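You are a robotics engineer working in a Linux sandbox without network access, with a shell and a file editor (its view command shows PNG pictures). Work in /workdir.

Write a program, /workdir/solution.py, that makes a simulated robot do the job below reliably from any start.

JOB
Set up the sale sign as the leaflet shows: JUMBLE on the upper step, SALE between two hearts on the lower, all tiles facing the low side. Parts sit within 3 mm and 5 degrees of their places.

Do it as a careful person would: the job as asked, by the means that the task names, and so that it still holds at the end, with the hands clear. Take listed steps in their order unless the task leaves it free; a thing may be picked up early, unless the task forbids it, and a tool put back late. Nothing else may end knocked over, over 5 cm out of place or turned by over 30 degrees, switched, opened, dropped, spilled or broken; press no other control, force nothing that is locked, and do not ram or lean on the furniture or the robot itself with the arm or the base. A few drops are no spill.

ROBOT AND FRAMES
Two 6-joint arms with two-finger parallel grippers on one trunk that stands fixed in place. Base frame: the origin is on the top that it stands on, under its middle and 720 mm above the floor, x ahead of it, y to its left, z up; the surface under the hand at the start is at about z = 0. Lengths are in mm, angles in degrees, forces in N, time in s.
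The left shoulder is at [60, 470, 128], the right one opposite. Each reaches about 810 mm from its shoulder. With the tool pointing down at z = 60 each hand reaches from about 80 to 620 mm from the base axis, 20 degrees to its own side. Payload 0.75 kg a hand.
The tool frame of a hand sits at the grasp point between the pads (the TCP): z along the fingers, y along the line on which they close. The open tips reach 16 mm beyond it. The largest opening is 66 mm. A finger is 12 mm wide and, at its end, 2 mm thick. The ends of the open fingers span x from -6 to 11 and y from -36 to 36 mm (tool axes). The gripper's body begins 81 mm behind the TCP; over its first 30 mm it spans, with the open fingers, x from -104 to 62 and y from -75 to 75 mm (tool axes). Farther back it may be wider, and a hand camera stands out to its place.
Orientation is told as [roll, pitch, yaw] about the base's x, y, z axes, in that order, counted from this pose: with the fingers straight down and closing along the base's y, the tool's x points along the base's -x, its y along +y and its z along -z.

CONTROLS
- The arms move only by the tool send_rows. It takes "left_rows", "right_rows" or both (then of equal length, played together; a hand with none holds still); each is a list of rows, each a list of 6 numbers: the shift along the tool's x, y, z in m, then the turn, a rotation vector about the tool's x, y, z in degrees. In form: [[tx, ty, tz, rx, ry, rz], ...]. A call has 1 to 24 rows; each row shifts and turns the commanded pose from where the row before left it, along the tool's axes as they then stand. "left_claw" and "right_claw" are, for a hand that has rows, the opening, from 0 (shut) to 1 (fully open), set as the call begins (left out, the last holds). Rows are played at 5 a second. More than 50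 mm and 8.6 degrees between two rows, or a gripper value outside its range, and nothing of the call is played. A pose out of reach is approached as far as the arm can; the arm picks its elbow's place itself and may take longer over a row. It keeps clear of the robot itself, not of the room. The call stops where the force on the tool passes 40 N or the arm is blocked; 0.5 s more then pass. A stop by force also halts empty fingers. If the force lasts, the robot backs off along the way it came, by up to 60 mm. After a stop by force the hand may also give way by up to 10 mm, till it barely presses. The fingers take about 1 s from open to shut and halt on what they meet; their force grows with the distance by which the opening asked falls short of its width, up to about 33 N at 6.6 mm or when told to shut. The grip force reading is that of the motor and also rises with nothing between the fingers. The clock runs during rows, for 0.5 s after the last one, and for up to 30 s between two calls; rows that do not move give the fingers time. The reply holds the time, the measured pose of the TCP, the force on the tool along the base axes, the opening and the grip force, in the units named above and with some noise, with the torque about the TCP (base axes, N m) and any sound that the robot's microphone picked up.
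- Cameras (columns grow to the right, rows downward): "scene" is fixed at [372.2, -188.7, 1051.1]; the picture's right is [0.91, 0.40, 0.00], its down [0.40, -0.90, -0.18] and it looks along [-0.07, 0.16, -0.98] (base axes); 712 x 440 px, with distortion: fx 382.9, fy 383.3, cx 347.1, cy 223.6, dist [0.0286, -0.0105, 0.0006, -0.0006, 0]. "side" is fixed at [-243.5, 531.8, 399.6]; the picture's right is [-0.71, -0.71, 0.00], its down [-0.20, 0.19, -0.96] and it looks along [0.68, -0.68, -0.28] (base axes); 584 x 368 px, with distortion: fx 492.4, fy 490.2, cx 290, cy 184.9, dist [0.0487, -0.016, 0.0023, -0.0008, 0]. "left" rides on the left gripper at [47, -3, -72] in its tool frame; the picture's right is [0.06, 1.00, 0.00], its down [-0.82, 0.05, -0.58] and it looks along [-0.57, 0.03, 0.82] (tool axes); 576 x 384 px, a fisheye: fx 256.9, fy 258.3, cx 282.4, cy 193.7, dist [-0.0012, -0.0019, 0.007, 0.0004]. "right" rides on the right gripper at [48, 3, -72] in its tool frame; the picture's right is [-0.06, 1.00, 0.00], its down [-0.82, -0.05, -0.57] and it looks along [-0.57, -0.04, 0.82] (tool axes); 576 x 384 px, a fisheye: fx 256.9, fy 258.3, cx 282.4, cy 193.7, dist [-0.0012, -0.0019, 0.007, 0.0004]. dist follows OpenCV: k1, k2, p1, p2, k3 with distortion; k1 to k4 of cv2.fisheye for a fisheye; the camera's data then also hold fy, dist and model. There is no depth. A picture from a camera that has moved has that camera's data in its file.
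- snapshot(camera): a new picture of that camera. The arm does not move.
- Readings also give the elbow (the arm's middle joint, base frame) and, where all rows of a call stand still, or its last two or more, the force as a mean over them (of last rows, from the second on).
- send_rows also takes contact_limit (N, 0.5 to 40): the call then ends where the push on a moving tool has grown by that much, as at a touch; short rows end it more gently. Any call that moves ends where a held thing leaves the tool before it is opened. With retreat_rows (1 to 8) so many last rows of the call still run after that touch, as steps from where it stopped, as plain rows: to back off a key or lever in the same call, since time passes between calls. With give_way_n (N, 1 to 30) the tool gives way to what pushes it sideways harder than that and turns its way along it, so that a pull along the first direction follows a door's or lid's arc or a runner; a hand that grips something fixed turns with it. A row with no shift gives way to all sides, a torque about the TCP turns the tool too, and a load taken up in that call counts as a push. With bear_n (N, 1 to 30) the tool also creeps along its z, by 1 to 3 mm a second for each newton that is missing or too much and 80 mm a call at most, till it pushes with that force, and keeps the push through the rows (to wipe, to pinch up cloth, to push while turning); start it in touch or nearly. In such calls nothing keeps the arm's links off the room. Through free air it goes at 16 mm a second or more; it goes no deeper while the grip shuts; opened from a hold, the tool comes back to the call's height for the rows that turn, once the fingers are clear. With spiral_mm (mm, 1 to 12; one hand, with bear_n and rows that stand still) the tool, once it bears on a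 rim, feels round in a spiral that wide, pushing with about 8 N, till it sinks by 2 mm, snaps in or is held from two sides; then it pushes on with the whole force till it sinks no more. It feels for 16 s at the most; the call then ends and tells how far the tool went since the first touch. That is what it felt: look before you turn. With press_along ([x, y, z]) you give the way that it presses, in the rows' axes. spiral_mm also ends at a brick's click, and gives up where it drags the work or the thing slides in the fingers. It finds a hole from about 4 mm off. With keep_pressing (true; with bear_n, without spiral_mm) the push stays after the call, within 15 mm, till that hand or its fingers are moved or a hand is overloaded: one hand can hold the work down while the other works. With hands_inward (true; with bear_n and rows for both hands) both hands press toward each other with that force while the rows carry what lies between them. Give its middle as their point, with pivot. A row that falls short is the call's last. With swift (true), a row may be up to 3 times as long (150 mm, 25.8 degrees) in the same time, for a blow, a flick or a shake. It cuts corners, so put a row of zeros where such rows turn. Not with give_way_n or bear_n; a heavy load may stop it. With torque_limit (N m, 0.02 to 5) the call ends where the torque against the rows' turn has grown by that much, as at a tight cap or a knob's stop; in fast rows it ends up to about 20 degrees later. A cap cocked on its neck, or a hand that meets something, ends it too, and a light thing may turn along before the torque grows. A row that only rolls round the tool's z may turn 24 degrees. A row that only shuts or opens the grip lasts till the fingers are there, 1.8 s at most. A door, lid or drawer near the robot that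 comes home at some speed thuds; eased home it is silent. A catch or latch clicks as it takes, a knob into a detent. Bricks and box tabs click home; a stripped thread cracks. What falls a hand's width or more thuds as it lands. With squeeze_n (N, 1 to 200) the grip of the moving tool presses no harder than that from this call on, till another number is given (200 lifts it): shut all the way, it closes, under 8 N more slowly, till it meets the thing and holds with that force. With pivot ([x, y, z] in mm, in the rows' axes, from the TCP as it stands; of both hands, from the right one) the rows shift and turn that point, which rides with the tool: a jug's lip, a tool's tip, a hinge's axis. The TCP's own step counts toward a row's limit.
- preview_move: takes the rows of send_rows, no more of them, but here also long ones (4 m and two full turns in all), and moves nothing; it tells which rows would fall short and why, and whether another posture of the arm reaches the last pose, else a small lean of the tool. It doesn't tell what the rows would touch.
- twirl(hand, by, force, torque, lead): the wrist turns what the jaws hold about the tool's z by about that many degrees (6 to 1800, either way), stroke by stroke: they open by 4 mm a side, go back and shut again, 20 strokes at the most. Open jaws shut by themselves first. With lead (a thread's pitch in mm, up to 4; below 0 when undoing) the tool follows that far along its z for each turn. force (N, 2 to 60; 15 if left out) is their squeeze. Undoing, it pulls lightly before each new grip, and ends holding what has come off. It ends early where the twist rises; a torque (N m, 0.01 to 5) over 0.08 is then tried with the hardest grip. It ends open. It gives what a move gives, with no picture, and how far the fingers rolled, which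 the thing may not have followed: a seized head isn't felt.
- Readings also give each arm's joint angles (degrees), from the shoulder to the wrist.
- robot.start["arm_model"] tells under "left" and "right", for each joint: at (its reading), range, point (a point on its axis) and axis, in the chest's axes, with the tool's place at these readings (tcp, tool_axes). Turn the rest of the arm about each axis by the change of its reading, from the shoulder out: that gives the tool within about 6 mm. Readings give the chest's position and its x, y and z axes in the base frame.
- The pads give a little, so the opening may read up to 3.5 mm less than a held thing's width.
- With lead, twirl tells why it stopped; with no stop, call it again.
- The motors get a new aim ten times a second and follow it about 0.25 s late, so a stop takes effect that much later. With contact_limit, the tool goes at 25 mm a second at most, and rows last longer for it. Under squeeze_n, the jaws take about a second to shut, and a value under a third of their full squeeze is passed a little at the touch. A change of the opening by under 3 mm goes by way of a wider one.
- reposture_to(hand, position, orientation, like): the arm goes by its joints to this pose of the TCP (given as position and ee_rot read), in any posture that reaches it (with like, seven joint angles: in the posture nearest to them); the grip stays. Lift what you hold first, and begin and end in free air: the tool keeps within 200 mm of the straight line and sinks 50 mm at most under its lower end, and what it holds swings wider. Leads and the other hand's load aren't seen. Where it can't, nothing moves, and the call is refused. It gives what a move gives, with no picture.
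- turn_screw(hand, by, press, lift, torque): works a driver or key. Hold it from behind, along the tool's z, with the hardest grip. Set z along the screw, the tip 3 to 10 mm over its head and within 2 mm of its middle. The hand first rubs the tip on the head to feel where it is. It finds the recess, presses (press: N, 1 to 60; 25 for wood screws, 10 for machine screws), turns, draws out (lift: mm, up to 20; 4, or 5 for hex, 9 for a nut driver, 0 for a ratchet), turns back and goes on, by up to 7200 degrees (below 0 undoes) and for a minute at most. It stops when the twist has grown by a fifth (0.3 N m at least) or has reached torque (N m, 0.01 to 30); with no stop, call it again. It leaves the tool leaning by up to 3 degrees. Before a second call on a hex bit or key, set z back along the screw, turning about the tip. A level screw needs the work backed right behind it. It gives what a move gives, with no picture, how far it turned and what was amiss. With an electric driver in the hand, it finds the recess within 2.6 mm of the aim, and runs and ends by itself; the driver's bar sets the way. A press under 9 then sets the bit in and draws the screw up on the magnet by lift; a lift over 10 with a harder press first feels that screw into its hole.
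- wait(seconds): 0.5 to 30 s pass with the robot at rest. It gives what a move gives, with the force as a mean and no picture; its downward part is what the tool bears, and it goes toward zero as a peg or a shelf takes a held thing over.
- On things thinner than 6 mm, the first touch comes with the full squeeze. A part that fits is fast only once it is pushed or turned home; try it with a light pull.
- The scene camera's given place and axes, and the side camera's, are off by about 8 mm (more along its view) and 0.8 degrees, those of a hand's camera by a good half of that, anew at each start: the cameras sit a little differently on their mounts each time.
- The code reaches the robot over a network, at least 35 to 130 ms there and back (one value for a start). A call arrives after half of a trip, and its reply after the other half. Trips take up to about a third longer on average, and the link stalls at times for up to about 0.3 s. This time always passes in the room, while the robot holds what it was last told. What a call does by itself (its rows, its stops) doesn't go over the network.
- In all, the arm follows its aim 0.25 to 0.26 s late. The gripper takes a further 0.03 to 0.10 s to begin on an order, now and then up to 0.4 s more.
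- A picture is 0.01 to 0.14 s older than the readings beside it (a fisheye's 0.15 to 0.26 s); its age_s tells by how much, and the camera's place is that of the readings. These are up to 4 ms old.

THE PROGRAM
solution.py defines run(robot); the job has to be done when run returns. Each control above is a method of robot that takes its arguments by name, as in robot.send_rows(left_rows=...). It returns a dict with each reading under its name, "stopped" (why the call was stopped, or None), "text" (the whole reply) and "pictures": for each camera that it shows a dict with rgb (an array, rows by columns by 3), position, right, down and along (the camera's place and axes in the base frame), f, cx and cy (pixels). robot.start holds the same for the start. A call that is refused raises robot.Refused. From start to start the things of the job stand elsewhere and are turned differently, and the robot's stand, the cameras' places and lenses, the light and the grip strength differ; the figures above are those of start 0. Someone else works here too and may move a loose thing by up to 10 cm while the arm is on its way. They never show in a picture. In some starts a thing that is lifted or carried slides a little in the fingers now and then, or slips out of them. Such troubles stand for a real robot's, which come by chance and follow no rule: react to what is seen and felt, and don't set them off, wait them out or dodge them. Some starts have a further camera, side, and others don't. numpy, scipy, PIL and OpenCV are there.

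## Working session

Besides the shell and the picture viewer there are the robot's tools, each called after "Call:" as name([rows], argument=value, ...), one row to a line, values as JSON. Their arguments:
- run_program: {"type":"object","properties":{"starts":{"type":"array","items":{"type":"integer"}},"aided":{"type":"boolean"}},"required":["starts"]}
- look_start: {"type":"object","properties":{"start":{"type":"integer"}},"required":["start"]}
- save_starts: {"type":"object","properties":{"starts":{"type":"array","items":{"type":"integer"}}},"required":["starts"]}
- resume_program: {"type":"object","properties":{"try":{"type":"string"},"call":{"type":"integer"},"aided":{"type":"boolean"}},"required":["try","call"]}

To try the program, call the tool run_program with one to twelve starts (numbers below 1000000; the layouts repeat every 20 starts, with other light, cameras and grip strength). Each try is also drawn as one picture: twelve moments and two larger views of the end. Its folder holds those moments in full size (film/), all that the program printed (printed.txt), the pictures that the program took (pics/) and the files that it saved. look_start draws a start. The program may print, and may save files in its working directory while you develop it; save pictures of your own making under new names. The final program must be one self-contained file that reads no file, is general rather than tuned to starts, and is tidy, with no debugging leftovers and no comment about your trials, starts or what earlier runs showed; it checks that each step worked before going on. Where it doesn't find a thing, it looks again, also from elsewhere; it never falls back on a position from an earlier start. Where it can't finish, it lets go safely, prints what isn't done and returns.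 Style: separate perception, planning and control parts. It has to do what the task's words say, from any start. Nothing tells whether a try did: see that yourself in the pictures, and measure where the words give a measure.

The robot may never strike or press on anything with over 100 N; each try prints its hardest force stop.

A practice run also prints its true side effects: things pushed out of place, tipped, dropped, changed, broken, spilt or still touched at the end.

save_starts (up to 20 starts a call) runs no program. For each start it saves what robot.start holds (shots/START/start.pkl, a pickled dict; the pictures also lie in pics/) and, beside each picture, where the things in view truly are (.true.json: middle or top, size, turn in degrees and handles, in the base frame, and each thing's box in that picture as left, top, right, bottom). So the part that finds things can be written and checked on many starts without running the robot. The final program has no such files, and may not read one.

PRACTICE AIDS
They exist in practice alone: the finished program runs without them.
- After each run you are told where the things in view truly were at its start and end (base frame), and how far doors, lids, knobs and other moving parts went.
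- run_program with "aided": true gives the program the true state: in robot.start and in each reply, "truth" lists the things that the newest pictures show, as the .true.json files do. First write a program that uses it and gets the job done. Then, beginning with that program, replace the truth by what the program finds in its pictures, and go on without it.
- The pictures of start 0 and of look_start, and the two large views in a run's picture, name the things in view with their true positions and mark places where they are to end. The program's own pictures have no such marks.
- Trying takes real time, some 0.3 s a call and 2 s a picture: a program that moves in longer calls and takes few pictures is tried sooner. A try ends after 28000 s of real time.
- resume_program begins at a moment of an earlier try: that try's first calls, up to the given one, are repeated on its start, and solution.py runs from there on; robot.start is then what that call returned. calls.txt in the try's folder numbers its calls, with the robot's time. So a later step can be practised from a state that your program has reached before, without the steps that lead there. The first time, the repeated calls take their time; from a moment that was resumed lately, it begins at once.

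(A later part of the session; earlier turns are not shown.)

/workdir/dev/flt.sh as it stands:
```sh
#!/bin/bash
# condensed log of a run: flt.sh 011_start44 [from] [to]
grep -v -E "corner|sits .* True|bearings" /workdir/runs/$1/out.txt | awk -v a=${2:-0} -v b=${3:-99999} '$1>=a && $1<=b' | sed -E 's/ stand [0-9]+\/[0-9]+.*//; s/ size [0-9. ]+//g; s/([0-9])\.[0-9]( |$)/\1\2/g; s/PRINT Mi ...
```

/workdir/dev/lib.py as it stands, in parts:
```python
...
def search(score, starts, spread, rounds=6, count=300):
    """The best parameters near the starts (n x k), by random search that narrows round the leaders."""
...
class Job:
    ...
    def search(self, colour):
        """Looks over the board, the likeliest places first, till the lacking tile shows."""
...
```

Call:
run_program(starts=[180,181,182,183,184,185,186,187], aided=true)

```text
start 180: the program ran to its end; ended at 1320 s after 774 calls; force stops 0; side effects: none; picture: runs/019_start180/film.png
truly, at the start (base frame, mm): red letter tile middle [475.0, 108.0, 42.0], turned -99.0 degrees; orange letter tile middle [345.0, -415.0, 42.0], turned -88.0 degrees; yellow letter tile middle [308.0, -314.0, 42.0], turned -68.0 degrees; green letter tile middle [430.0, 195.0, 42.0], turned -86.0 degrees; blue letter tile middle [237.0, -319.0, 42.0], turned 16.0 degrees; purple letter tile middle [220.0, 108.0, 42.0], turned -106.0 degrees; heart tile middle [260.0, 195.0, 42.0], turned -108.0 degrees; teal letter tile middle [308.0, 125.0, 42.0], turned 25.0 degrees; pink letter tile middle [430.0, -415.0, 42.0], turned -99.0 degrees; blue letter tile middle [475.0, -328.0, 42.0], turned -100.0 degrees; purple letter tile middle [390.0, 108.0, 42.0], turned -72.0 degrees; heart tile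 middle [357.0, 207.0, 42.0], turned 136.0 degrees; stepped sign stand middle [317.0, -110.0, 51.0], turned -90.0 degrees; cream job board middle [345.0, -110.0, 6.0], turned -90.0 degrees; brown letter tile middle [390.0, -328.0, 42.0], turned -78.0 degrees; grey letter tile middle [260.0, -415.0, 42.0], turned -91.0 degrees
truly, at the end (base frame, mm): red letter tile middle [345.0, 10.0, 106.0], turned -90.0 degrees; orange letter tile middle [345.0, -38.0, 106.0], turned -90.0 degrees; yellow letter tile middle [345.0, -86.0, 106.0], turned -90.0 degrees; green letter tile middle [345.0, -134.0, 106.0], turned -90.0 degrees; blue letter tile middle [289.0, -134.0, 56.0], turned -90.0 degrees; purple letter tile middle [289.0, -182.0, 56.0], turned -90.0 degrees; heart tile middle [289.0, 10.0, 56.0], turned -90.0 degrees; teal letter tile middle [289.0, -38.0, 56.0], turned -90.0 degrees; pink letter tile middle [289.0, -86.0, 56.0], turned -90.0 degrees; blue letter tile middle [345.0, -182.0, 106.0], turned -90.0 degrees; purple letter tile middle [345.0, -230.0, 106.0], turned -90.0 degrees; heart tile middle [289.0, -230.0, 56.0], turned -90.0 degrees; grey letter tile middle [260.0, -415.0, 42.0], turned -91.0 degrees; brown letter tile middle [390.0, -328.0, 42.0], turned -78.0 degrees; stepped sign stand middle [317.0, -110.0, 51.0], turned -90.0 degrees; cream job board middle [345.0, -110.0, 6.0], turned -90.0 degrees
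Mishap: (injected) it left the tool
Mishap: (injected) it left the tool
Mishap: (injected) it left the tool
Mishap: (injected) it left the tool
Mishap: the blue tile doesn't show where it was
The sign is set up.

start 181: the program ran to its end; ended at 1098 s after 675 calls; force stops 0; side effects: none; picture: runs/019_start181/film.png
truly, at the start (base frame, mm): red letter tile middle [488.0, 119.0, 42.0], turned 79.0 degrees; orange letter tile middle [345.0, -415.0, 42.0], turned -88.0 degrees; yellow letter tile middle [313.0, -345.0, 42.0], turned -178.0 degrees; green letter tile middle [430.0, 195.0, 42.0], turned -86.0 degrees; blue letter tile middle [220.0, -328.0, 42.0], turned -85.0 degrees; purple letter tile middle [220.0, 108.0, 42.0], turned -106.0 degrees; heart tile middle [260.0, 195.0, 42.0], turned -108.0 degrees; teal letter tile middle [305.0, 108.0, 42.0], turned -78.0 degrees; pink letter tile middle [430.0, -415.0, 42.0], turned -99.0 degrees; blue letter tile middle [475.0, -328.0, 42.0], turned -100.0 degrees; purple letter tile middle [371.0, 106.0, 42.0], turned -172.0 degrees; heart tile middle [345.0, 195.0, 42.0], turned -91.0 degrees; stepped sign stand middle [317.0, -110.0, 51.0], turned -90.0 degrees; cream job board middle [345.0, -110.0, 6.0], turned -90.0 degrees; brown letter tile middle [390.0, -328.0, 42.0], turned -78.0 degrees; grey letter tile middle [260.0, -415.0, 42.0], turned -91.0 degrees
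truly, at the end (base frame, mm): red letter tile middle [345.0, 10.0, 106.0], turned -90.0 degrees; orange letter tile middle [345.0, -38.0, 106.0], turned -90.0 degrees; yellow letter tile middle [345.0, -86.0, 106.0], turned -90.0 degrees; green letter tile middle [345.0, -134.0, 106.0], turned -90.0 degrees; blue letter tile middle [345.0, -182.0, 106.0], turned -90.0 degrees; purple letter tile middle [289.0, -182.0, 56.0], turned -90.0 degrees; heart tile middle [289.0, -230.0, 56.0], turned -90.0 degrees; teal letter tile middle [289.0, -38.0, 56.0], turned -90.0 degrees; pink letter tile middle [289.0, -86.0, 56.0], turned -90.0 degrees; blue letter tile middle [289.0, -134.0, 56.0], turned -90.0 degrees; purple letter tile middle [345.0, -230.0, 106.0], turned -89.0 degrees; heart tile middle [289.0, 10.0, 56.0], turned -90.0 degrees; grey letter tile middle [260.0, -415.0, 42.0], turned -91.0 degrees; brown letter tile middle [390.0, -328.0, 42.0], turned -78.0 degrees; stepped sign stand middle [317.0, -110.0, 51.0], turned -90.0 degrees; cream job board middle [345.0, -110.0, 6.0], turned -90.0 degrees
Mishap: (injected) it left the tool
Mishap: (injected) it left the tool
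Mishap: (injected) it left the tool
Mishap: (injected) it left the tool
Mishap: the white tile doesn't show where it was
The sign is set up.

start 182: the program ran to its end; ended at 1083 s after 670 calls; force stops 0; side effects: none; picture: runs/019_start182/film.png
truly, at the start (base frame, mm): red letter tile middle [525.0, 58.0, 42.0], turned -99.0 degrees; orange letter tile middle [395.0, -465.0, 42.0], turned -88.0 degrees; yellow letter tile middle [347.0, -364.0, 42.0], turned 110.0 degrees; green letter tile middle [480.0, 145.0, 42.0], turned -86.0 degrees; blue letter tile middle [270.0, -378.0, 42.0], turned -85.0 degrees; purple letter tile middle [270.0, 58.0, 42.0], turned -106.0 degrees; heart tile middle [310.0, 145.0, 42.0], turned -108.0 degrees; teal letter tile middle [355.0, 58.0, 42.0], turned -78.0 degrees; pink letter tile middle [480.0, -465.0, 42.0], turned -99.0 degrees; blue letter tile middle [525.0, -378.0, 42.0], turned -100.0 degrees; purple letter tile middle [440.0, 58.0, 42.0], turned -72.0 degrees; heart tile middle [395.0, 145.0, 42.0], turned -91.0 degrees; stepped sign stand middle [367.0, -160.0, 51.0], turned -90.0 degrees; cream job board middle [395.0, -160.0, 6.0], turned -90.0 degrees; brown letter tile middle [440.0, -378.0, 42.0], turned -78.0 degrees; grey letter tile middle [310.0, -465.0, 42.0], turned -91.0 degrees
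truly, at the end (base frame, mm): red letter tile middle [395.0, -40.0, 106.0], turned -90.0 degrees; orange letter tile middle [395.0, -88.0, 106.0], turned -90.0 degrees; yellow letter tile middle [395.0, -136.0, 106.0], turned -90.0 degrees; green letter tile middle [395.0, -184.0, 106.0], turned -90.0 degrees; blue letter tile middle [395.0, -232.0, 106.0], turned -90.0 degrees; purple letter tile middle [339.0, -232.0, 56.0], turned -90.0 degrees; heart tile middle [339.0, -280.0, 56.0], turned -90.0 degrees; teal letter tile middle [339.0, -88.0, 56.0], turned -90.0 degrees; pink letter tile middle [339.0, -136.0, 56.0], turned -90.0 degrees; blue letter tile middle [339.0, -184.0, 56.0], turned -90.0 degrees; purple letter tile middle [395.0, -280.0, 106.0], turned -90.0 degrees; heart tile middle [339.0, -40.0, 56.0], turned -90.0 degrees; grey letter tile middle [310.0, -465.0, 42.0], turned -91.0 degrees; brown letter tile middle [440.0, -378.0, 42.0], turned -78.0 degrees; stepped sign stand middle [367.0, -160.0, 51.0], turned -90.0 degrees; cream job board middle [395.0, -160.0, 6.0], turned -90.0 degrees
Mishap: (injected) it left the tool
Mishap: (injected) it left the tool
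Mishap: (injected) it left the tool
Mishap: things have changed round the white tile
Mishap: (injected) it left the tool
The sign is set up.

start 183: the program ran to its end; ended at 1270 s after 790 calls; force stops 0; side effects: none; picture: runs/019_start183/film.png
truly, at the start (base frame, mm): red letter tile middle [525.0, 108.0, 42.0], turned -99.0 degrees; orange letter tile middle [401.0, -397.0, 42.0], turned 102.0 degrees; yellow letter tile middle [355.0, -328.0, 42.0], turned -95.0 degrees; green letter tile middle [498.0, 199.0, 42.0], turned 15.0 degrees; blue letter tile middle [270.0, -328.0, 42.0], turned -85.0 degrees; purple letter tile middle [270.0, 108.0, 42.0], turned -106.0 degrees; heart tile middle [310.0, 195.0, 42.0], turned -108.0 degrees; teal letter tile middle [355.0, 108.0, 42.0], turned -78.0 degrees; pink letter tile middle [467.0, -416.0, 42.0], turned -36.0 degrees; blue letter tile middle [525.0, -328.0, 42.0], turned -100.0 degrees; purple letter tile middle [440.0, 108.0, 42.0], turned -72.0 degrees; heart tile middle [395.0, 195.0, 42.0], turned -91.0 degrees; stepped sign stand middle [367.0, -110.0, 51.0], turned -90.0 degrees; cream job board middle [395.0, -110.0, 6.0], turned -90.0 degrees; brown letter tile middle [440.0, -328.0, 42.0], turned -78.0 degrees; grey letter tile middle [310.0, -415.0, 42.0], turned -91.0 degrees
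truly, at the end (base frame, mm): red letter tile middle [395.0, 9.0, 106.0], turned -90.0 degrees; orange letter tile middle [395.0, -38.0, 106.0], turned -90.0 degrees; yellow letter tile middle [395.0, -87.0, 106.0], turned -90.0 degrees; green letter tile middle [395.0, -134.0, 106.0], turned -90.0 degrees; blue letter tile middle [395.0, -182.0, 106.0], turned -90.0 degrees; purple letter tile middle [395.0, -230.0, 106.0], turned -90.0 degrees; heart tile middle [339.0, -230.0, 56.0], turned -90.0 degrees; teal letter tile middle [339.0, -38.0, 56.0], turned -90.0 degrees; pink letter tile middle [339.0, -86.0, 56.0], turned -90.0 degrees; blue letter tile middle [339.0, -135.0, 56.0], turned -90.0 degrees; purple letter tile middle [339.0, -183.0, 56.0], turned -90.0 degrees; heart tile middle [338.0, 10.0, 56.0], turned -90.0 degrees; grey letter tile middle [310.0, -415.0, 42.0], turned -91.0 degrees; brown letter tile middle [440.0, -328.0, 42.0], turned -78.0 degrees; stepped sign stand middle [367.0, -110.0, 51.0], turned -90.0 degrees; cream job board middle [395.0, -110.0, 6.0], turned -90.0 degrees
Mishap: (injected) it left the tool
Mishap: (injected) it left the tool
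Mishap: (injected) it left the tool
Mishap: (injected) it left the tool
Mishap: the tile did not get down to the board
The sign is set up.

start 184: the program ran to its end; ended at 1049 s after 653 calls; force stops 0; side effects: none; picture: runs/019_start184/film.png
truly, at the start (base frame, mm): red letter tile middle [525.0, 108.0, 42.0], turned -99.0 degrees; orange letter tile middle [413.0, -419.0, 42.0], turned 87.0 degrees; yellow letter tile middle [368.0, -313.0, 42.0], turned -3.0 degrees; green letter tile middle [480.0, 195.0, 42.0], turned -86.0 degrees; blue letter tile middle [275.0, -313.0, 42.0], turned 152.0 degrees; purple letter tile middle [270.0, 108.0, 42.0], turned -106.0 degrees; heart tile middle [310.0, 195.0, 42.0], turned -108.0 degrees; teal letter tile middle [355.0, 108.0, 42.0], turned -78.0 degrees; pink letter tile middle [480.0, -415.0, 42.0], turned -99.0 degrees; blue letter tile middle [513.0, -316.0, 42.0], turned -36.0 degrees; purple letter tile middle [440.0, 108.0, 42.0], turned -72.0 degrees; heart tile middle [385.0, 214.0, 42.0], turned 74.0 degrees; stepped sign stand middle [368.0, -110.0, 51.0], turned -90.0 degrees; cream job board middle [395.0, -110.0, 6.0], turned -90.0 degrees; brown letter tile middle [440.0, -328.0, 42.0], turned -78.0 degrees; grey letter tile middle [310.0, -415.0, 42.0], turned -91.0 degrees
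truly, at the end (base frame, mm): red letter tile middle [394.0, 10.0, 106.0], turned -90.0 degrees; orange letter tile middle [395.0, -38.0, 106.0], turned -90.0 degrees; yellow letter tile middle [394.0, -86.0, 106.0], turned -90.0 degrees; green letter tile middle [394.0, -134.0, 106.0], turned -90.0 degrees; blue letter tile middle [395.0, -182.0, 106.0], turned -90.0 degrees; purple letter tile middle [339.0, -183.0, 56.0], turned -90.0 degrees; heart tile middle [338.0, 9.0, 56.0], turned -90.0 degrees; teal letter tile middle [338.0, -39.0, 56.0], turned -90.0 degrees; pink letter tile middle [339.0, -86.0, 56.0], turned -90.0 degrees; blue letter tile middle [339.0, -134.0, 56.0], turned -90.0 degrees; purple letter tile middle [395.0, -230.0, 106.0], turned -90.0 degrees; heart tile middle [339.0, -231.0, 56.0], turned -89.0 degrees; grey letter tile middle [310.0, -415.0, 42.0], turned -91.0 degrees; brown letter tile middle [440.0, -328.0, 42.0], turned -78.0 degrees; stepped sign stand middle [367.0, -110.0, 51.0], turned -90.0 degrees; cream job board middle [395.0, -110.0, 6.0], turned -90.0 degrees
Mishap: (injected) it left the tool
Mishap: (injected) it left the tool
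Mishap: the teal tile doesn't show where it was
Mishap: (injected) it left the tool
The sign is set up.

start 185: the program ran to its end; ended at 1330 s after 810 calls; force stops 0; side effects: none; picture: runs/019_start185/film.png
truly, at the start (base frame, mm): red letter tile middle [525.0, 108.0, 42.0], turned -99.0 degrees; orange letter tile middle [395.0, -415.0, 42.0], turned -88.0 degrees; yellow letter tile middle [370.0, -345.0, 42.0], turned 44.0 degrees; green letter tile middle [480.0, 195.0, 42.0], turned -86.0 degrees; blue letter tile middle [270.0, -328.0, 42.0], turned -85.0 degrees; purple letter tile middle [270.0, 108.0, 42.0], turned -106.0 degrees; heart tile middle [310.0, 195.0, 42.0], turned -108.0 degrees; teal letter tile middle [368.0, 123.0, 42.0], turned -116.0 degrees; pink letter tile middle [480.0, -415.0, 42.0], turned -99.0 degrees; blue letter tile middle [525.0, -328.0, 42.0], turned -100.0 degrees; purple letter tile middle [440.0, 108.0, 42.0], turned -72.0 degrees; heart tile middle [395.0, 195.0, 42.0], turned -91.0 degrees; stepped sign stand middle [367.0, -110.0, 51.0], turned -90.0 degrees; cream job board middle [395.0, -110.0, 6.0], turned -90.0 degrees; brown letter tile middle [440.0, -328.0, 42.0], turned -78.0 degrees; grey letter tile middle [310.0, -415.0, 42.0], turned -91.0 degrees
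truly, at the end (base frame, mm): red letter tile middle [395.0, 10.0, 106.0], turned -90.0 degrees; orange letter tile middle [395.0, -38.0, 106.0], turned -90.0 degrees; yellow letter tile middle [395.0, -86.0, 106.0], turned -90.0 degrees; green letter tile middle [395.0, -134.0, 106.0], turned -90.0 degrees; blue letter tile middle [395.0, -182.0, 106.0], turned -90.0 degrees; purple letter tile middle [339.0, -182.0, 56.0], turned -90.0 degrees; heart tile middle [339.0, -230.0, 56.0], turned -90.0 degrees; teal letter tile middle [339.0, -38.0, 56.0], turned -90.0 degrees; pink letter tile middle [339.0, -86.0, 56.0], turned -90.0 degrees; blue letter tile middle [339.0, -134.0, 56.0], turned -90.0 degrees; purple letter tile middle [395.0, -230.0, 106.0], turned -90.0 degrees; heart tile middle [339.0, 10.0, 56.0], turned -90.0 degrees; grey letter tile middle [310.0, -415.0, 42.0], turned -91.0 degrees; brown letter tile middle [440.0, -328.0, 42.0], turned -78.0 degrees; stepped sign stand middle [367.0, -110.0, 51.0], turned -90.0 degrees; cream job board middle [395.0, -110.0, 6.0], turned -90.0 degrees
Mishap: (injected) it left the tool
Mishap: the purple tile doesn't show where it was
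Mishap: (injected) it left the tool
Mishap: the teal tile doesn't show where it was
Mishap: (injected) it left the tool
Mishap: (injected) it left the tool
The sign is set up.

start 186: the program ran to its end; ended at 1270 s after 802 calls; force stops 0; side effects: none; picture: runs/019_start186/film.png
truly, at the start (base frame, mm): red letter tile middle [535.0, 104.0, 42.0], turned -67.0 degrees; orange letter tile middle [410.0, -413.0, 42.0], turned 57.0 degrees; yellow letter tile middle [355.0, -328.0, 42.0], turned -95.0 degrees; green letter tile middle [480.0, 195.0, 42.0], turned -86.0 degrees; blue letter tile middle [280.0, -346.0, 42.0], turned -39.0 degrees; purple letter tile middle [270.0, 108.0, 42.0], turned -106.0 degrees; heart tile middle [326.0, 194.0, 42.0], turned -70.0 degrees; teal letter tile middle [355.0, 108.0, 42.0], turned -78.0 degrees; pink letter tile middle [480.0, -415.0, 42.0], turned -99.0 degrees; blue letter tile middle [525.0, -328.0, 42.0], turned -100.0 degrees; purple letter tile middle [440.0, 108.0, 42.0], turned -72.0 degrees; heart tile middle [395.0, 195.0, 42.0], turned -91.0 degrees; stepped sign stand middle [367.0, -110.0, 51.0], turned -90.0 degrees; cream job board middle [395.0, -110.0, 6.0], turned -90.0 degrees; brown letter tile middle [440.0, -328.0, 42.0], turned -78.0 degrees; grey letter tile middle [310.0, -415.0, 42.0], turned -91.0 degrees
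truly, at the end (base frame, mm): red letter tile middle [395.0, 10.0, 106.0], turned -90.0 degrees; orange letter tile middle [395.0, -38.0, 106.0], turned -90.0 degrees; yellow letter tile middle [395.0, -86.0, 106.0], turned -90.0 degrees; green letter tile middle [395.0, -134.0, 106.0], turned -90.0 degrees; blue letter tile middle [395.0, -182.0, 106.0], turned -90.0 degrees; purple letter tile middle [339.0, -182.0, 56.0], turned -90.0 degrees; heart tile middle [339.0, 10.0, 56.0], turned -91.0 degrees; teal letter tile middle [339.0, -39.0, 56.0], turned -90.0 degrees; pink letter tile middle [339.0, -87.0, 56.0], turned -90.0 degrees; blue letter tile middle [339.0, -135.0, 56.0], turned -90.0 degrees; purple letter tile middle [395.0, -230.0, 106.0], turned -90.0 degrees; heart tile middle [339.0, -230.0, 56.0], turned -90.0 degrees; grey letter tile middle [310.0, -415.0, 42.0], turned -91.0 degrees; brown letter tile middle [440.0, -328.0, 42.0], turned -78.0 degrees; stepped sign stand middle [367.0, -110.0, 51.0], turned -90.0 degrees; cream job board middle [395.0, -110.0, 6.0], turned -90.0 degrees
Mishap: (injected) it left the tool
Mishap: (injected) it left the tool
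Mishap: (injected) it left the tool
Mishap: (injected) it left the tool
Mishap: the teal tile doesn't show where it was
The sign is set up.

start 187: the program ran to its end; ended at 1090 s after 696 calls; force stops 0; side effects: none; picture: runs/019_start187/film.png
truly, at the start (base frame, mm): red letter tile middle [507.0, 96.0, 42.0], turned -152.0 degrees; orange letter tile middle [395.0, -415.0, 42.0], turned -88.0 degrees; yellow letter tile middle [355.0, -328.0, 42.0], turned -95.0 degrees; green letter tile middle [464.0, 181.0, 42.0], turned 55.0 degrees; blue letter tile middle [270.0, -328.0, 42.0], turned -85.0 degrees; purple letter tile middle [270.0, 108.0, 42.0], turned -106.0 degrees; heart tile middle [310.0, 195.0, 42.0], turned -108.0 degrees; teal letter tile middle [355.0, 108.0, 42.0], turned -78.0 degrees; pink letter tile middle [480.0, -415.0, 42.0], turned -99.0 degrees; blue letter tile middle [505.0, -319.0, 42.0], turned 84.0 degrees; purple letter tile middle [440.0, 108.0, 42.0], turned -72.0 degrees; heart tile middle [395.0, 195.0, 42.0], turned -91.0 degrees; stepped sign stand middle [367.0, -110.0, 51.0], turned -90.0 degrees; cream job board middle [395.0, -110.0, 6.0], turned -90.0 degrees; brown letter tile middle [440.0, -328.0, 42.0], turned -78.0 degrees; grey letter tile middle [310.0, -415.0, 42.0], turned -91.0 degrees
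truly, at the end (base frame, mm): red letter tile middle [395.0, 10.0, 106.0], turned -90.0 degrees; orange letter tile middle [395.0, -38.0, 106.0], turned -90.0 degrees; yellow letter tile middle [395.0, -86.0, 106.0], turned -90.0 degrees; green letter tile middle [395.0, -134.0, 106.0], turned -90.0 degrees; blue letter tile middle [395.0, -182.0, 106.0], turned -90.0 degrees; purple letter tile middle [339.0, -183.0, 56.0], turned -90.0 degrees; heart tile middle [339.0, -230.0, 56.0], turned -90.0 degrees; teal letter tile middle [339.0, -38.0, 56.0], turned -90.0 degrees; pink letter tile middle [339.0, -86.0, 56.0], turned -90.0 degrees; blue letter tile middle [338.0, -134.0, 56.0], turned -90.0 degrees; purple letter tile middle [395.0, -230.0, 106.0], turned -90.0 degrees; heart tile middle [339.0, 10.0, 56.0], turned -90.0 degrees; grey letter tile middle [310.0, -415.0, 42.0], turned -91.0 degrees; brown letter tile middle [440.0, -328.0, 42.0], turned -78.0 degrees; stepped sign stand middle [367.0, -110.0, 51.0], turned -90.0 degrees; cream job board middle [395.0, -110.0, 6.0], turned -90.0 degrees
Mishap: (injected) it left the tool
Mishap: (injected) it left the tool
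Mishap: (injected) it left the tool
Mishap: (injected) it left the tool
The sign is set up.
```

```bash
cd /workdir; rm -rf dev/src_019; cp -r src dev/src_019; for s in 180 181 182 183 184 185 186 187; do echo "== $s"; dev/flt.sh 019_start$s | grep -E "FAULT|add |: the|: things|drag|sit" | cut -c1-100; done
```

```text
== 180
   64 FAULT drop red at 417 60 158
   97   add red 416 60 42 up 0 0 1 q1.00 face 1 top 1
  302 FAULT blue believed at 181 -394 not 235 -317
  390 FAULT drop purple at 289 66 134
  436   add purple 239 73 21 up -1 0 -0 q1.00 face 8 top 8
  436   add grey 229 86 40 up 0 0 1 q0.77 face 0 top 0
  481   add purple 191 122 21 up 1 -0 0 q1.00 face 8 top 0
  596 FAULT drop white at 293 13 141
  634   add white 217 -4 33 up -0 -1 -0 q1.00 face 3 top 2
  767 FAULT drop teal at 303 41 145
  820   add teal 313 89 21 up 1 -0 0 q1.00 face 8 top 0
 1081 : the blue tile doesn't show where it was
 1104   add blue 235 -317 42 up -0 0 1 q1.00 face 2 top 2
== 181
  236 FAULT drop green at 292 -215 127
  264   add green 296 -225 70 up 0 0 1 q1.00 face 4 top 0
  360 FAULT drop purple at 205 27 121
  395   add purple 228 -14 21 up -1 -0 -0 q1.00 face 8 top 8
  395   add purple 198 0 41 up -0 0 1 q0.84 face 0 top 0
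  570 FAULT drop white at 290 -190 114
  596   add white 203 -196 33 up 0 1 0 q1.00 face 2 top 0
  818 FAULT drop blue at 294 -7 151
  859   add blue 331 133 21 up -1 -0 -0 q1.00 face 6 top 6
  978 FAULT white believed at 224 191 not 250 186
  990   add white 251 186 42 up -0 0 1 q0.90 face 0 top 1
  990 : the white tile doesn't show where it was
== 182
  363 FAULT drop white at 339 -92 141
  400   add white 282 -76 33 up -0 -1 0 q1.00 face 3 top 1
  500 FAULT drop teal at 343 3 156
  526   add teal 316 77 21 up -1 -0 0 q1.00 face 8 top 8
  640   add teal 265 -129 33 up -0 1 -0 q0.82 face 0 top 0
  730 FAULT drop blue at 343 -231 145
  756   add blue 259 -248 21 up -1 -0 0 q1.00 face 6 top 6
  873 : things have changed round the white tile
  941 FAULT drop white at 340 -257 140
  977   add white 340 -395 21 up 1 -0 -0 q1.00 face 7 top 0
== 183
  136 FAULT drop orange at 347 14 154
  179   add orange 287 80 21 up 1 -0 0 q1.00 face 8 top 0
  179   add purple 233 123 20 up 1 0 0 q1.00 face 2 top 0
  260   add teal 355 108 39 up 0 0 1 q0.71 face 0 top 0
  343 FAULT drop green at 462 153 206
  371   add green 401 135 33 up -0 -1 0 q1.00 face 2 top 0
  371   add purple 410 85 21 up 1 0 0 q0.83 face 2 top 0
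  639 FAULT drop white at 329 -153 137
  664   add white 255 -246 21 up -1 -0 0 q1.00 face 5 top 6
  765 FAULT drop teal at 329 41 143
  793   add teal 341 72 33 up -0 1 0 q1.00 face 2 top 1
  823 : the tile did not get down to the board
  996   add brown 443 -326 41 up 0 -0 1 q0.83 face 1 top 0
== 184
   68 FAULT drop red at 357 -49 127
  108   add red 364 -47 70 up 0 -0 1 q1.00 face 2 top 2
  532 FAULT drop teal at 474 -23 108
  552   add teal 534 -6 33 up -0 -1 0 q1.00 face 1 top 1
  565 drag left teal 533 -6 33 by 0 100 z 28 -49 -81
  586 : the teal tile doesn't show where it was
  598   add teal 535 3 21 up 1 -0 -0 q1.00 face 3 top 0
  598 drag left teal 536 3 21 by 0 130 z 28 -49 -81
  622   dragged to 537 128 22 truth 529 132 21
  863 FAULT drop white at 345 8 148
  902   add white 262 86 21 up -1 -0 0 q1.00 face 7 top 8
  902   add white 252 82 39 up 0 0 1 q0.71 face 0 top 1
== 185
  234 FAULT drop green at 454 -167 119
  264   add green 485 -155 21 up 1 0 0 q1.00 face 8 top 0
  543 FAULT purple believed at 199 51 not 257 9
  554 : the purple tile doesn't show where it was
  594   add purple 257 10 42 up -0 -0 1 q1.00 face 5 top 2
  657 FAULT drop white at 337 -6 100
  702   add white 260 -12 33 up -0 1 -0 q1.00 face 4 top 2
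  782 FAULT teal believed at 411 127 not 370 124
  794 : the teal tile doesn't show where it was
  820   add teal 371 124 42 up 0 -0 1 q1.00 face 4 top 3
  836 FAULT drop teal at 371 124 97
  867   add teal 349 78 33 up 0 1 0 q1.00 face 3 top 2
 1052 FAULT drop purple at 331 -184 128
 1076   add purple 235 -216 21 up -1 -0 -0 q1.00 face 6 top 6
 1076   add purple 262 -213 44 up -0 -0 1 q0.73 face 0 top 0
 1132   add purple 235 -215 21 up -1 0 -0 q1.00 face 8 top 8
 1132   add purple 217 -227 42 up 0 -0 1 q0.86 face 0 top 0
 1132   add purple 237 -215 43 up -0 0 1 q0.71 face 0 top 0
 1151   add purple 218 -223 33 up 0 1 0 q0.77 face 0 top 0
== 186
   61 FAULT drop red at 345 11 152
  103   add red 367 59 65 up -0 -0 0 q1.00 face 3 top 3
  103   add teal 369 134 34 up 0 1 -0 q0.71 face 0 top 0
  187 FAULT drop orange at 362 -100 148
  217   add orange 284 -62 21 up -1 -0 -0 q1.00 face 8 top 8
  397 FAULT purple believed at 227 161 not 276 104
  408   add purple 277 104 42 up -0 0 1 q0.88 face 0 top 0
  480 FAULT drop purple at 371 48 145
  515   add purple 362 70 41 up 0 -0 -0 q1.00 face 4 top 0
  529   add purple 276 105 41 up 0 0 1 q0.99 face 1 top 0
  529   add teal 375 115 21 up -1 -0 -0 q0.74 face 0 top 0
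  658   add brown 306 -138 44 up 0 -0 1 q0.73 face 0 top 0
  823 FAULT purple believed at 137 187 not 227 161
  876 FAULT drop teal at 335 -46 120
  901   add teal 352 -39 69 up -0 -0 0 q1.00 face 5 top 5
  948 drag right teal 352 -39 69 by -30 0 z 25 -0 -96
  967 : the teal tile doesn't show where it was
  994   add teal 340 -48 69 up 0 0 1 q1.00 face 2 top 2
== 187
  218 FAULT drop green at 345 -218 143
  251   add green 87 -262 21 up -0 -1 0 q1.00 face 2 top 2
  368 FAULT drop purple at 335 -18 117
  403   add purple 283 32 21 up -1 -0 -0 q1.00 face 8 top 8
  567 FAULT drop teal at 337 52 98
  595   add teal 361 120 33 up -0 1 -0 q1.00 face 3 top 0
  701 FAULT drop pink at 336 -159 138
  730   add pink 275 -138 21 up 1 -0 0 q1.00 face 8 top 0
```

```bash
cd /workdir && python - <<'E'
import glob,re
for f in sorted(glob.glob('runs/01[46789]_start*/out.txt')):
    hurt=set(); out=[]
    for l in open(f):
        w=l.split()
        if 'FAULT' in l: hurt|=set(w)
        m=re.search(r"the (\w+) tile doesn't show where|changed round the (\w+)",l)
        if m and (m[1] or m[2]) not in hurt: out.append((w[0],m[1] or m[2])); hurt.add(m[1] or m[2])
    if out: print(f.split('/')[1],out)
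E
dev/flt.sh 018_start175 | head -30; dev/flt.sh 019_start182 840 900;  dev/flt.sh 019_start183 790 880
```

```text
017_start170 [('1064', 'blue')]
   58 take left red True w42/41 moved 0 0 -0 at 531 107 42 off 0 2 0
   74 set_down 262 39 42
   89 take right red True w18/16 moved -1 -0 -0 at 262 41 41 off 0 0 0
  108 FAULT orange believed at 418 -369 not 397 -416
  114   add orange 397 -417 41 up -0 -0 1 q0.91 face 0 top 0
  114 : the orange tile doesn't show where it was
  123 study orange 2 2 trust 0 397 -416 41
  135 take right orange True w18/16 moved -0 0 0 at 396 -416 42 off 1 0 -0
  167 take right yellow True w18/16 moved 0 0 -0 at 357 -328 41 off -1 0 -0
  200 take left green True w18/16 moved 1 0 0 at 487 194 43 off 0 0 -0
  217 set_down 262 9 42
  232 take right green True w18/16 moved -1 1 -0 at 262 11 41 off -1 -1 0
  241 FAULT drop green at 458 -184 132
  246 : (injected) it left the tool
  248 search green [ 457.77 -183.83  156.47]
  271   add green 470 -197 42 up -0 -0 1 q1.00 face 2 top 1
  271   stray green 4 spot 483 -192 9 truth 467 -196 42
  271   lacking []
  287 take right green True w18/16 moved 0 -0 1 at 470 -197 42 off 0 -1 -0
  320 take right blue True w18/16 moved 0 0 -0 at 268 -345 42 off -0 -0 -0
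  352 take left purple True w18/16 moved -0 1 0 at 445 108 42 off -1 0 0
  368 set_down 262 9 42
  384 take right purple True w18/16 moved -0 0 -0 at 261 8 42 off 0 -0 0
  416 take left white True w18/16 moved 0 -0 -0 at 401 194 41 off 1 -1 -0
  434 set_down 262 39 42
  449 take right white True w18/16 moved -0 3 -0 at 261 42 41 off -0 0 -0
  487 take left teal True w18/16 moved -0 0 1 at 345 98 42 off 2 -0 0
  503 set_down 262 9 42
  518 take right teal True w18/16 moved -0 -0 0 at 263 10 40 off -0 -0 -0
  550 take right pink True w18/16 moved 0 1 -0 at 471 -413 42 off -1 -0 -0
  840 take right purple True w18/16 moved 0 0 0 at 271 54 41 off 0 2 0
  873 : things have changed round the white tile
  876 seek_stand
  886   stand 368 -164
  793   add teal 341 72 33 up -0 1 0 q1.00 face 2 top 1
  793   stray teal 4 spot 334 87 9 truth 341 70 33
  793   lacking []
  811 take left teal True w18/16 moved 0 0 -0 at 341 72 33 off 0 2 0
  823 : the tile did not get down to the board
  843 set_down 318 101 33
  861 take left teal True w18/16 moved 0 0 0 at 323 98 33 off 1 0 0
  878 set_down 318 101 33
```

```bash
cd /workdir && echo '{"limit":2000,"drop":0.12,"move":0.15,"stand":1.0,"stand_at":[0,16],"drops":2,"aimed":0.3}' > dev/faults.json
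```

```text
(no output)
```

Call:
run_program(starts=[188,189,191,192,193,194], aided=true)

```text
start 188: the program ran to its end; ended at 936 s after 598 calls; force stops 0; side effects: none; picture: runs/020_start188/film.png
truly, at the start (base frame, mm): red letter tile middle [525.0, 108.0, 42.0], turned -99.0 degrees; orange letter tile middle [395.0, -415.0, 42.0], turned -88.0 degrees; yellow letter tile middle [355.0, -328.0, 42.0], turned -95.0 degrees; green letter tile middle [480.0, 195.0, 42.0], turned -86.0 degrees; blue letter tile middle [270.0, -328.0, 42.0], turned -85.0 degrees; purple letter tile middle [270.0, 108.0, 42.0], turned -106.0 degrees; heart tile middle [310.0, 195.0, 42.0], turned -108.0 degrees; teal letter tile middle [373.0, 124.0, 42.0], turned 17.0 degrees; pink letter tile middle [480.0, -415.0, 42.0], turned -99.0 degrees; blue letter tile middle [545.0, -312.0, 42.0], turned 66.0 degrees; purple letter tile middle [440.0, 108.0, 42.0], turned -72.0 degrees; heart tile middle [395.0, 195.0, 42.0], turned -91.0 degrees; stepped sign stand middle [367.0, -110.0, 51.0], turned -90.0 degrees; cream job board middle [395.0, -110.0, 6.0], turned -90.0 degrees; brown letter tile middle [440.0, -328.0, 42.0], turned -78.0 degrees; grey letter tile middle [310.0, -415.0, 42.0], turned -91.0 degrees
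truly, at the end (base frame, mm): red letter tile middle [395.0, 10.0, 106.0], turned -90.0 degrees; orange letter tile middle [395.0, -38.0, 106.0], turned -90.0 degrees; yellow letter tile middle [395.0, -86.0, 106.0], turned -90.0 degrees; green letter tile middle [395.0, -134.0, 106.0], turned -90.0 degrees; blue letter tile middle [395.0, -183.0, 106.0], turned -90.0 degrees; purple letter tile middle [339.0, -182.0, 56.0], turned -90.0 degrees; heart tile middle [339.0, -230.0, 56.0], turned -90.0 degrees; teal letter tile middle [339.0, -38.0, 56.0], turned -90.0 degrees; pink letter tile middle [339.0, -86.0, 56.0], turned -90.0 degrees; blue letter tile middle [339.0, -134.0, 56.0], turned -90.0 degrees; purple letter tile middle [395.0, -230.0, 106.0], turned -90.0 degrees; heart tile middle [339.0, 10.0, 56.0], turned -90.0 degrees; grey letter tile middle [310.0, -415.0, 42.0], turned -91.0 degrees; brown letter tile middle [440.0, -328.0, 42.0], turned -78.0 degrees; stepped sign stand middle [367.0, -110.0, 51.0], turned -90.0 degrees; cream job board middle [395.0, -110.0, 6.0], turned -90.0 degrees
Mishap: (injected) it left the tool
Mishap: (injected) it left the tool
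Mishap: the purple tile doesn't show where it was
Mishap: the teal tile doesn't show where it was
Mishap: the stand doesn't show where it was
Mishap: the purple tile doesn't show where it was
The sign is set up.

start 189: the program ran to its end; ended at 916 s after 597 calls; force stops 0; side effects: none; picture: runs/020_start189/film.png
truly, at the start (base frame, mm): red letter tile middle [525.0, 58.0, 42.0], turned -99.0 degrees; orange letter tile middle [395.0, -465.0, 42.0], turned -88.0 degrees; yellow letter tile middle [355.0, -378.0, 42.0], turned -95.0 degrees; green letter tile middle [480.0, 145.0, 42.0], turned -86.0 degrees; blue letter tile middle [270.0, -378.0, 42.0], turned -85.0 degrees; purple letter tile middle [252.0, 72.0, 42.0], turned 150.0 degrees; heart tile middle [310.0, 145.0, 42.0], turned -108.0 degrees; teal letter tile middle [345.0, 66.0, 42.0], turned 29.0 degrees; pink letter tile middle [477.0, -450.0, 42.0], turned 75.0 degrees; blue letter tile middle [525.0, -378.0, 42.0], turned -100.0 degrees; purple letter tile middle [422.0, 52.0, 42.0], turned -41.0 degrees; heart tile middle [395.0, 145.0, 42.0], turned -91.0 degrees; stepped sign stand middle [368.0, -160.0, 51.0], turned -90.0 degrees; cream job board middle [395.0, -160.0, 6.0], turned -90.0 degrees; brown letter tile middle [440.0, -378.0, 42.0], turned -78.0 degrees; grey letter tile middle [310.0, -465.0, 42.0], turned -91.0 degrees
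truly, at the end (base frame, mm): red letter tile middle [395.0, -40.0, 106.0], turned -90.0 degrees; orange letter tile middle [395.0, -88.0, 106.0], turned -90.0 degrees; yellow letter tile middle [395.0, -136.0, 106.0], turned -90.0 degrees; green letter tile middle [395.0, -184.0, 106.0], turned -90.0 degrees; blue letter tile middle [395.0, -232.0, 106.0], turned -90.0 degrees; purple letter tile middle [339.0, -232.0, 56.0], turned -90.0 degrees; heart tile middle [339.0, -41.0, 56.0], turned -90.0 degrees; teal letter tile middle [339.0, -88.0, 56.0], turned -90.0 degrees; pink letter tile middle [339.0, -137.0, 56.0], turned -90.0 degrees; blue letter tile middle [339.0, -184.0, 56.0], turned -90.0 degrees; purple letter tile middle [395.0, -280.0, 106.0], turned -90.0 degrees; heart tile middle [339.0, -280.0, 56.0], turned -90.0 degrees; grey letter tile middle [310.0, -465.0, 42.0], turned -91.0 degrees; brown letter tile middle [440.0, -378.0, 42.0], turned -78.0 degrees; stepped sign stand middle [367.0, -160.0, 51.0], turned -90.0 degrees; cream job board middle [395.0, -160.0, 6.0], turned -90.0 degrees
Mishap: the place for the tile is no longer free
Mishap: (injected) it left the tool
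Mishap: the white tile doesn't show where it was
The sign is set up.

start 191: the program ran to its end; ended at 987 s after 625 calls; force stops 0; side effects: none; picture: runs/020_start191/film.png
truly, at the start (base frame, mm): red letter tile middle [544.0, 77.0, 42.0], turned -150.0 degrees; orange letter tile middle [395.0, -465.0, 42.0], turned -88.0 degrees; yellow letter tile middle [355.0, -378.0, 42.0], turned -95.0 degrees; green letter tile middle [480.0, 145.0, 42.0], turned -86.0 degrees; blue letter tile middle [270.0, -378.0, 42.0], turned -85.0 degrees; purple letter tile middle [270.0, 58.0, 42.0], turned -106.0 degrees; heart tile middle [297.0, 159.0, 42.0], turned 44.0 degrees; teal letter tile middle [355.0, 58.0, 42.0], turned -78.0 degrees; pink letter tile middle [480.0, -465.0, 42.0], turned -99.0 degrees; blue letter tile middle [525.0, -378.0, 42.0], turned -100.0 degrees; purple letter tile middle [440.0, 58.0, 42.0], turned -72.0 degrees; heart tile middle [395.0, 145.0, 42.0], turned -91.0 degrees; stepped sign stand middle [367.0, -160.0, 51.0], turned -90.0 degrees; cream job board middle [395.0, -160.0, 6.0], turned -90.0 degrees; brown letter tile middle [440.0, -378.0, 42.0], turned -78.0 degrees; grey letter tile middle [310.0, -465.0, 42.0], turned -91.0 degrees
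truly, at the end (base frame, mm): red letter tile middle [395.0, -41.0, 106.0], turned -90.0 degrees; orange letter tile middle [395.0, -88.0, 106.0], turned -90.0 degrees; yellow letter tile middle [395.0, -136.0, 106.0], turned -90.0 degrees; green letter tile middle [395.0, -184.0, 106.0], turned -90.0 degrees; blue letter tile middle [395.0, -232.0, 106.0], turned -90.0 degrees; purple letter tile middle [395.0, -280.0, 106.0], turned -90.0 degrees; heart tile middle [339.0, -280.0, 56.0], turned -90.0 degrees; teal letter tile middle [339.0, -88.0, 56.0], turned -90.0 degrees; pink letter tile middle [339.0, -136.0, 56.0], turned -90.0 degrees; blue letter tile middle [339.0, -184.0, 56.0], turned -90.0 degrees; purple letter tile middle [339.0, -232.0, 56.0], turned -90.0 degrees; heart tile middle [339.0, -40.0, 56.0], turned -90.0 degrees; grey letter tile middle [310.0, -465.0, 42.0], turned -91.0 degrees; brown letter tile middle [440.0, -378.0, 42.0], turned -78.0 degrees; stepped sign stand middle [367.0, -160.0, 51.0], turned -90.0 degrees; cream job board middle [395.0, -160.0, 6.0], turned -90.0 degrees
Mishap: the red tile doesn't show where it was
Mishap: the yellow tile doesn't show where it was
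Mishap: the blue tile doesn't show where it was
Mishap: the purple tile doesn't show where it was
Mishap: (injected) it left the tool
Mishap: the white tile doesn't show where it was
The sign is set up.

start 192: the program ran to its end; ended at 922 s after 608 calls; force stops 0; side effects: none; picture: runs/020_start192/film.png
truly, at the start (base frame, mm): red letter tile middle [475.0, 58.0, 42.0], turned -99.0 degrees; orange letter tile middle [339.0, -447.0, 42.0], turned -92.0 degrees; yellow letter tile middle [305.0, -378.0, 42.0], turned -95.0 degrees; green letter tile middle [430.0, 145.0, 42.0], turned -86.0 degrees; blue letter tile middle [220.0, -378.0, 42.0], turned -85.0 degrees; purple letter tile middle [220.0, 58.0, 42.0], turned -106.0 degrees; heart tile middle [248.0, 143.0, 42.0], turned -109.0 degrees; teal letter tile middle [305.0, 58.0, 42.0], turned -78.0 degrees; pink letter tile middle [437.0, -454.0, 42.0], turned 30.0 degrees; blue letter tile middle [475.0, -378.0, 42.0], turned -100.0 degrees; purple letter tile middle [390.0, 58.0, 42.0], turned -72.0 degrees; heart tile middle [345.0, 145.0, 42.0], turned -91.0 degrees; stepped sign stand middle [317.0, -160.0, 51.0], turned -90.0 degrees; cream job board middle [345.0, -160.0, 6.0], turned -90.0 degrees; brown letter tile middle [390.0, -378.0, 42.0], turned -78.0 degrees; grey letter tile middle [260.0, -465.0, 42.0], turned -91.0 degrees
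truly, at the end (base frame, mm): red letter tile middle [345.0, -40.0, 106.0], turned -90.0 degrees; orange letter tile middle [345.0, -88.0, 106.0], turned -90.0 degrees; yellow letter tile middle [345.0, -136.0, 106.0], turned -90.0 degrees; green letter tile middle [345.0, -184.0, 106.0], turned -90.0 degrees; blue letter tile middle [345.0, -233.0, 106.0], turned -90.0 degrees; purple letter tile middle [289.0, -232.0, 56.0], turned -90.0 degrees; heart tile middle [289.0, -280.0, 56.0], turned -90.0 degrees; teal letter tile middle [289.0, -88.0, 56.0], turned -90.0 degrees; pink letter tile middle [289.0, -136.0, 56.0], turned -90.0 degrees; blue letter tile middle [289.0, -184.0, 56.0], turned -90.0 degrees; purple letter tile middle [345.0, -280.0, 106.0], turned -90.0 degrees; heart tile middle [289.0, -40.0, 56.0], turned -90.0 degrees; grey letter tile middle [260.0, -465.0, 42.0], turned -91.0 degrees; brown letter tile middle [386.0, -378.0, 42.0], turned -91.0 degrees; stepped sign stand middle [317.0, -160.0, 51.0], turned -90.0 degrees; cream job board middle [345.0, -160.0, 6.0], turned -90.0 degrees
Mishap: things have changed round the red tile
Mishap: the orange tile doesn't show where it was
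Mishap: the green tile doesn't show where it was
Mishap: the green tile doesn't show where it was
Mishap: (injected) it left the tool
Mishap: the place for the tile is no longer free
Mishap while clearing the hands: there is no place to lay the tile down
Mishap while clearing the hands: there is no place to lay the tile down
Mishap while clearing the hands: there is no place to lay the tile down
Mishap while clearing the hands: there is no place to lay the tile down
The sign is set up.

start 193: the program ran to its end; ended at 883 s after 573 calls; force stops 0; side effects: none; picture: runs/020_start193/film.png
truly, at the start (base frame, mm): red letter tile middle [525.0, 108.0, 42.0], turned -99.0 degrees; orange letter tile middle [395.0, -415.0, 42.0], turned -88.0 degrees; yellow letter tile middle [355.0, -328.0, 42.0], turned -95.0 degrees; green letter tile middle [480.0, 195.0, 42.0], turned -86.0 degrees; blue letter tile middle [270.0, -328.0, 42.0], turned -85.0 degrees; purple letter tile middle [288.0, 124.0, 42.0], turned 0.0 degrees; heart tile middle [313.0, 182.0, 42.0], turned 77.0 degrees; teal letter tile middle [355.0, 108.0, 42.0], turned -78.0 degrees; pink letter tile middle [472.0, -434.0, 42.0], turned 47.0 degrees; blue letter tile middle [525.0, -328.0, 42.0], turned -100.0 degrees; purple letter tile middle [440.0, 108.0, 42.0], turned -72.0 degrees; heart tile middle [395.0, 195.0, 42.0], turned -91.0 degrees; stepped sign stand middle [367.0, -110.0, 51.0], turned -90.0 degrees; cream job board middle [395.0, -110.0, 6.0], turned -90.0 degrees; brown letter tile middle [440.0, -328.0, 42.0], turned -78.0 degrees; grey letter tile middle [310.0, -415.0, 42.0], turned -91.0 degrees
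truly, at the end (base frame, mm): red letter tile middle [395.0, 10.0, 106.0], turned -90.0 degrees; orange letter tile middle [395.0, -38.0, 106.0], turned -90.0 degrees; yellow letter tile middle [395.0, -86.0, 106.0], turned -90.0 degrees; green letter tile middle [395.0, -134.0, 106.0], turned -90.0 degrees; blue letter tile middle [395.0, -183.0, 106.0], turned -90.0 degrees; purple letter tile middle [339.0, -183.0, 56.0], turned -90.0 degrees; heart tile middle [339.0, 9.0, 56.0], turned -90.0 degrees; teal letter tile middle [339.0, -38.0, 56.0], turned -90.0 degrees; pink letter tile middle [339.0, -86.0, 56.0], turned -90.0 degrees; blue letter tile middle [338.0, -135.0, 56.0], turned -90.0 degrees; purple letter tile middle [395.0, -230.0, 106.0], turned -90.0 degrees; heart tile middle [339.0, -230.0, 56.0], turned -90.0 degrees; grey letter tile middle [310.0, -415.0, 42.0], turned -91.0 degrees; brown letter tile middle [440.0, -328.0, 42.0], turned -78.0 degrees; stepped sign stand middle [367.0, -110.0, 51.0], turned -90.0 degrees; cream job board middle [395.0, -110.0, 6.0], turned -90.0 degrees
Mishap: things have changed round the yellow tile
Mishap: (injected) it left the tool
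Mishap: (injected) it left the tool
Mishap: the white tile doesn't show where it was
The sign is set up.

start 194: the program ran to its end; ended at 1014 s after 614 calls; force stops 0; side effects: none; picture: runs/020_start194/film.png
truly, at the start (base frame, mm): red letter tile middle [475.0, 108.0, 42.0], turned -99.0 degrees; orange letter tile middle [345.0, -415.0, 42.0], turned -88.0 degrees; yellow letter tile middle [305.0, -328.0, 42.0], turned -95.0 degrees; green letter tile middle [430.0, 179.0, 42.0], turned -144.0 degrees; blue letter tile middle [220.0, -328.0, 42.0], turned -85.0 degrees; purple letter tile middle [203.0, 93.0, 42.0], turned 129.0 degrees; heart tile middle [260.0, 195.0, 42.0], turned -108.0 degrees; teal letter tile middle [305.0, 108.0, 42.0], turned -78.0 degrees; pink letter tile middle [430.0, -415.0, 42.0], turned -99.0 degrees; blue letter tile middle [475.0, -328.0, 42.0], turned -100.0 degrees; purple letter tile middle [390.0, 108.0, 42.0], turned -72.0 degrees; heart tile middle [330.0, 175.0, 42.0], turned 53.0 degrees; stepped sign stand middle [317.0, -110.0, 51.0], turned -90.0 degrees; cream job board middle [345.0, -110.0, 6.0], turned -90.0 degrees; brown letter tile middle [390.0, -328.0, 42.0], turned -78.0 degrees; grey letter tile middle [260.0, -415.0, 42.0], turned -91.0 degrees
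truly, at the end (base frame, mm): red letter tile middle [345.0, 10.0, 106.0], turned -90.0 degrees; orange letter tile middle [345.0, -38.0, 106.0], turned -90.0 degrees; yellow letter tile middle [345.0, -86.0, 106.0], turned -90.0 degrees; green letter tile middle [345.0, -134.0, 106.0], turned -90.0 degrees; blue letter tile middle [345.0, -182.0, 106.0], turned -90.0 degrees; purple letter tile middle [289.0, -182.0, 56.0], turned -90.0 degrees; heart tile middle [289.0, -230.0, 56.0], turned -90.0 degrees; teal letter tile middle [289.0, -38.0, 56.0], turned -90.0 degrees; pink letter tile middle [289.0, -86.0, 56.0], turned -90.0 degrees; blue letter tile middle [289.0, -134.0, 56.0], turned -90.0 degrees; purple letter tile middle [345.0, -230.0, 106.0], turned -90.0 degrees; heart tile middle [289.0, 10.0, 56.0], turned -90.0 degrees; grey letter tile middle [260.0, -415.0, 42.0], turned -91.0 degrees; brown letter tile middle [390.0, -328.0, 42.0], turned -78.0 degrees; stepped sign stand middle [317.0, -110.0, 51.0], turned -90.0 degrees; cream job board middle [345.0, -110.0, 6.0], turned -90.0 degrees
Mishap: the orange tile doesn't show where it was
Mishap: the place for the tile is no longer free
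Mishap: (injected) it left the tool
Mishap: (injected) it left the tool
Mishap: the white tile doesn't show where it was
The sign is set up.
```

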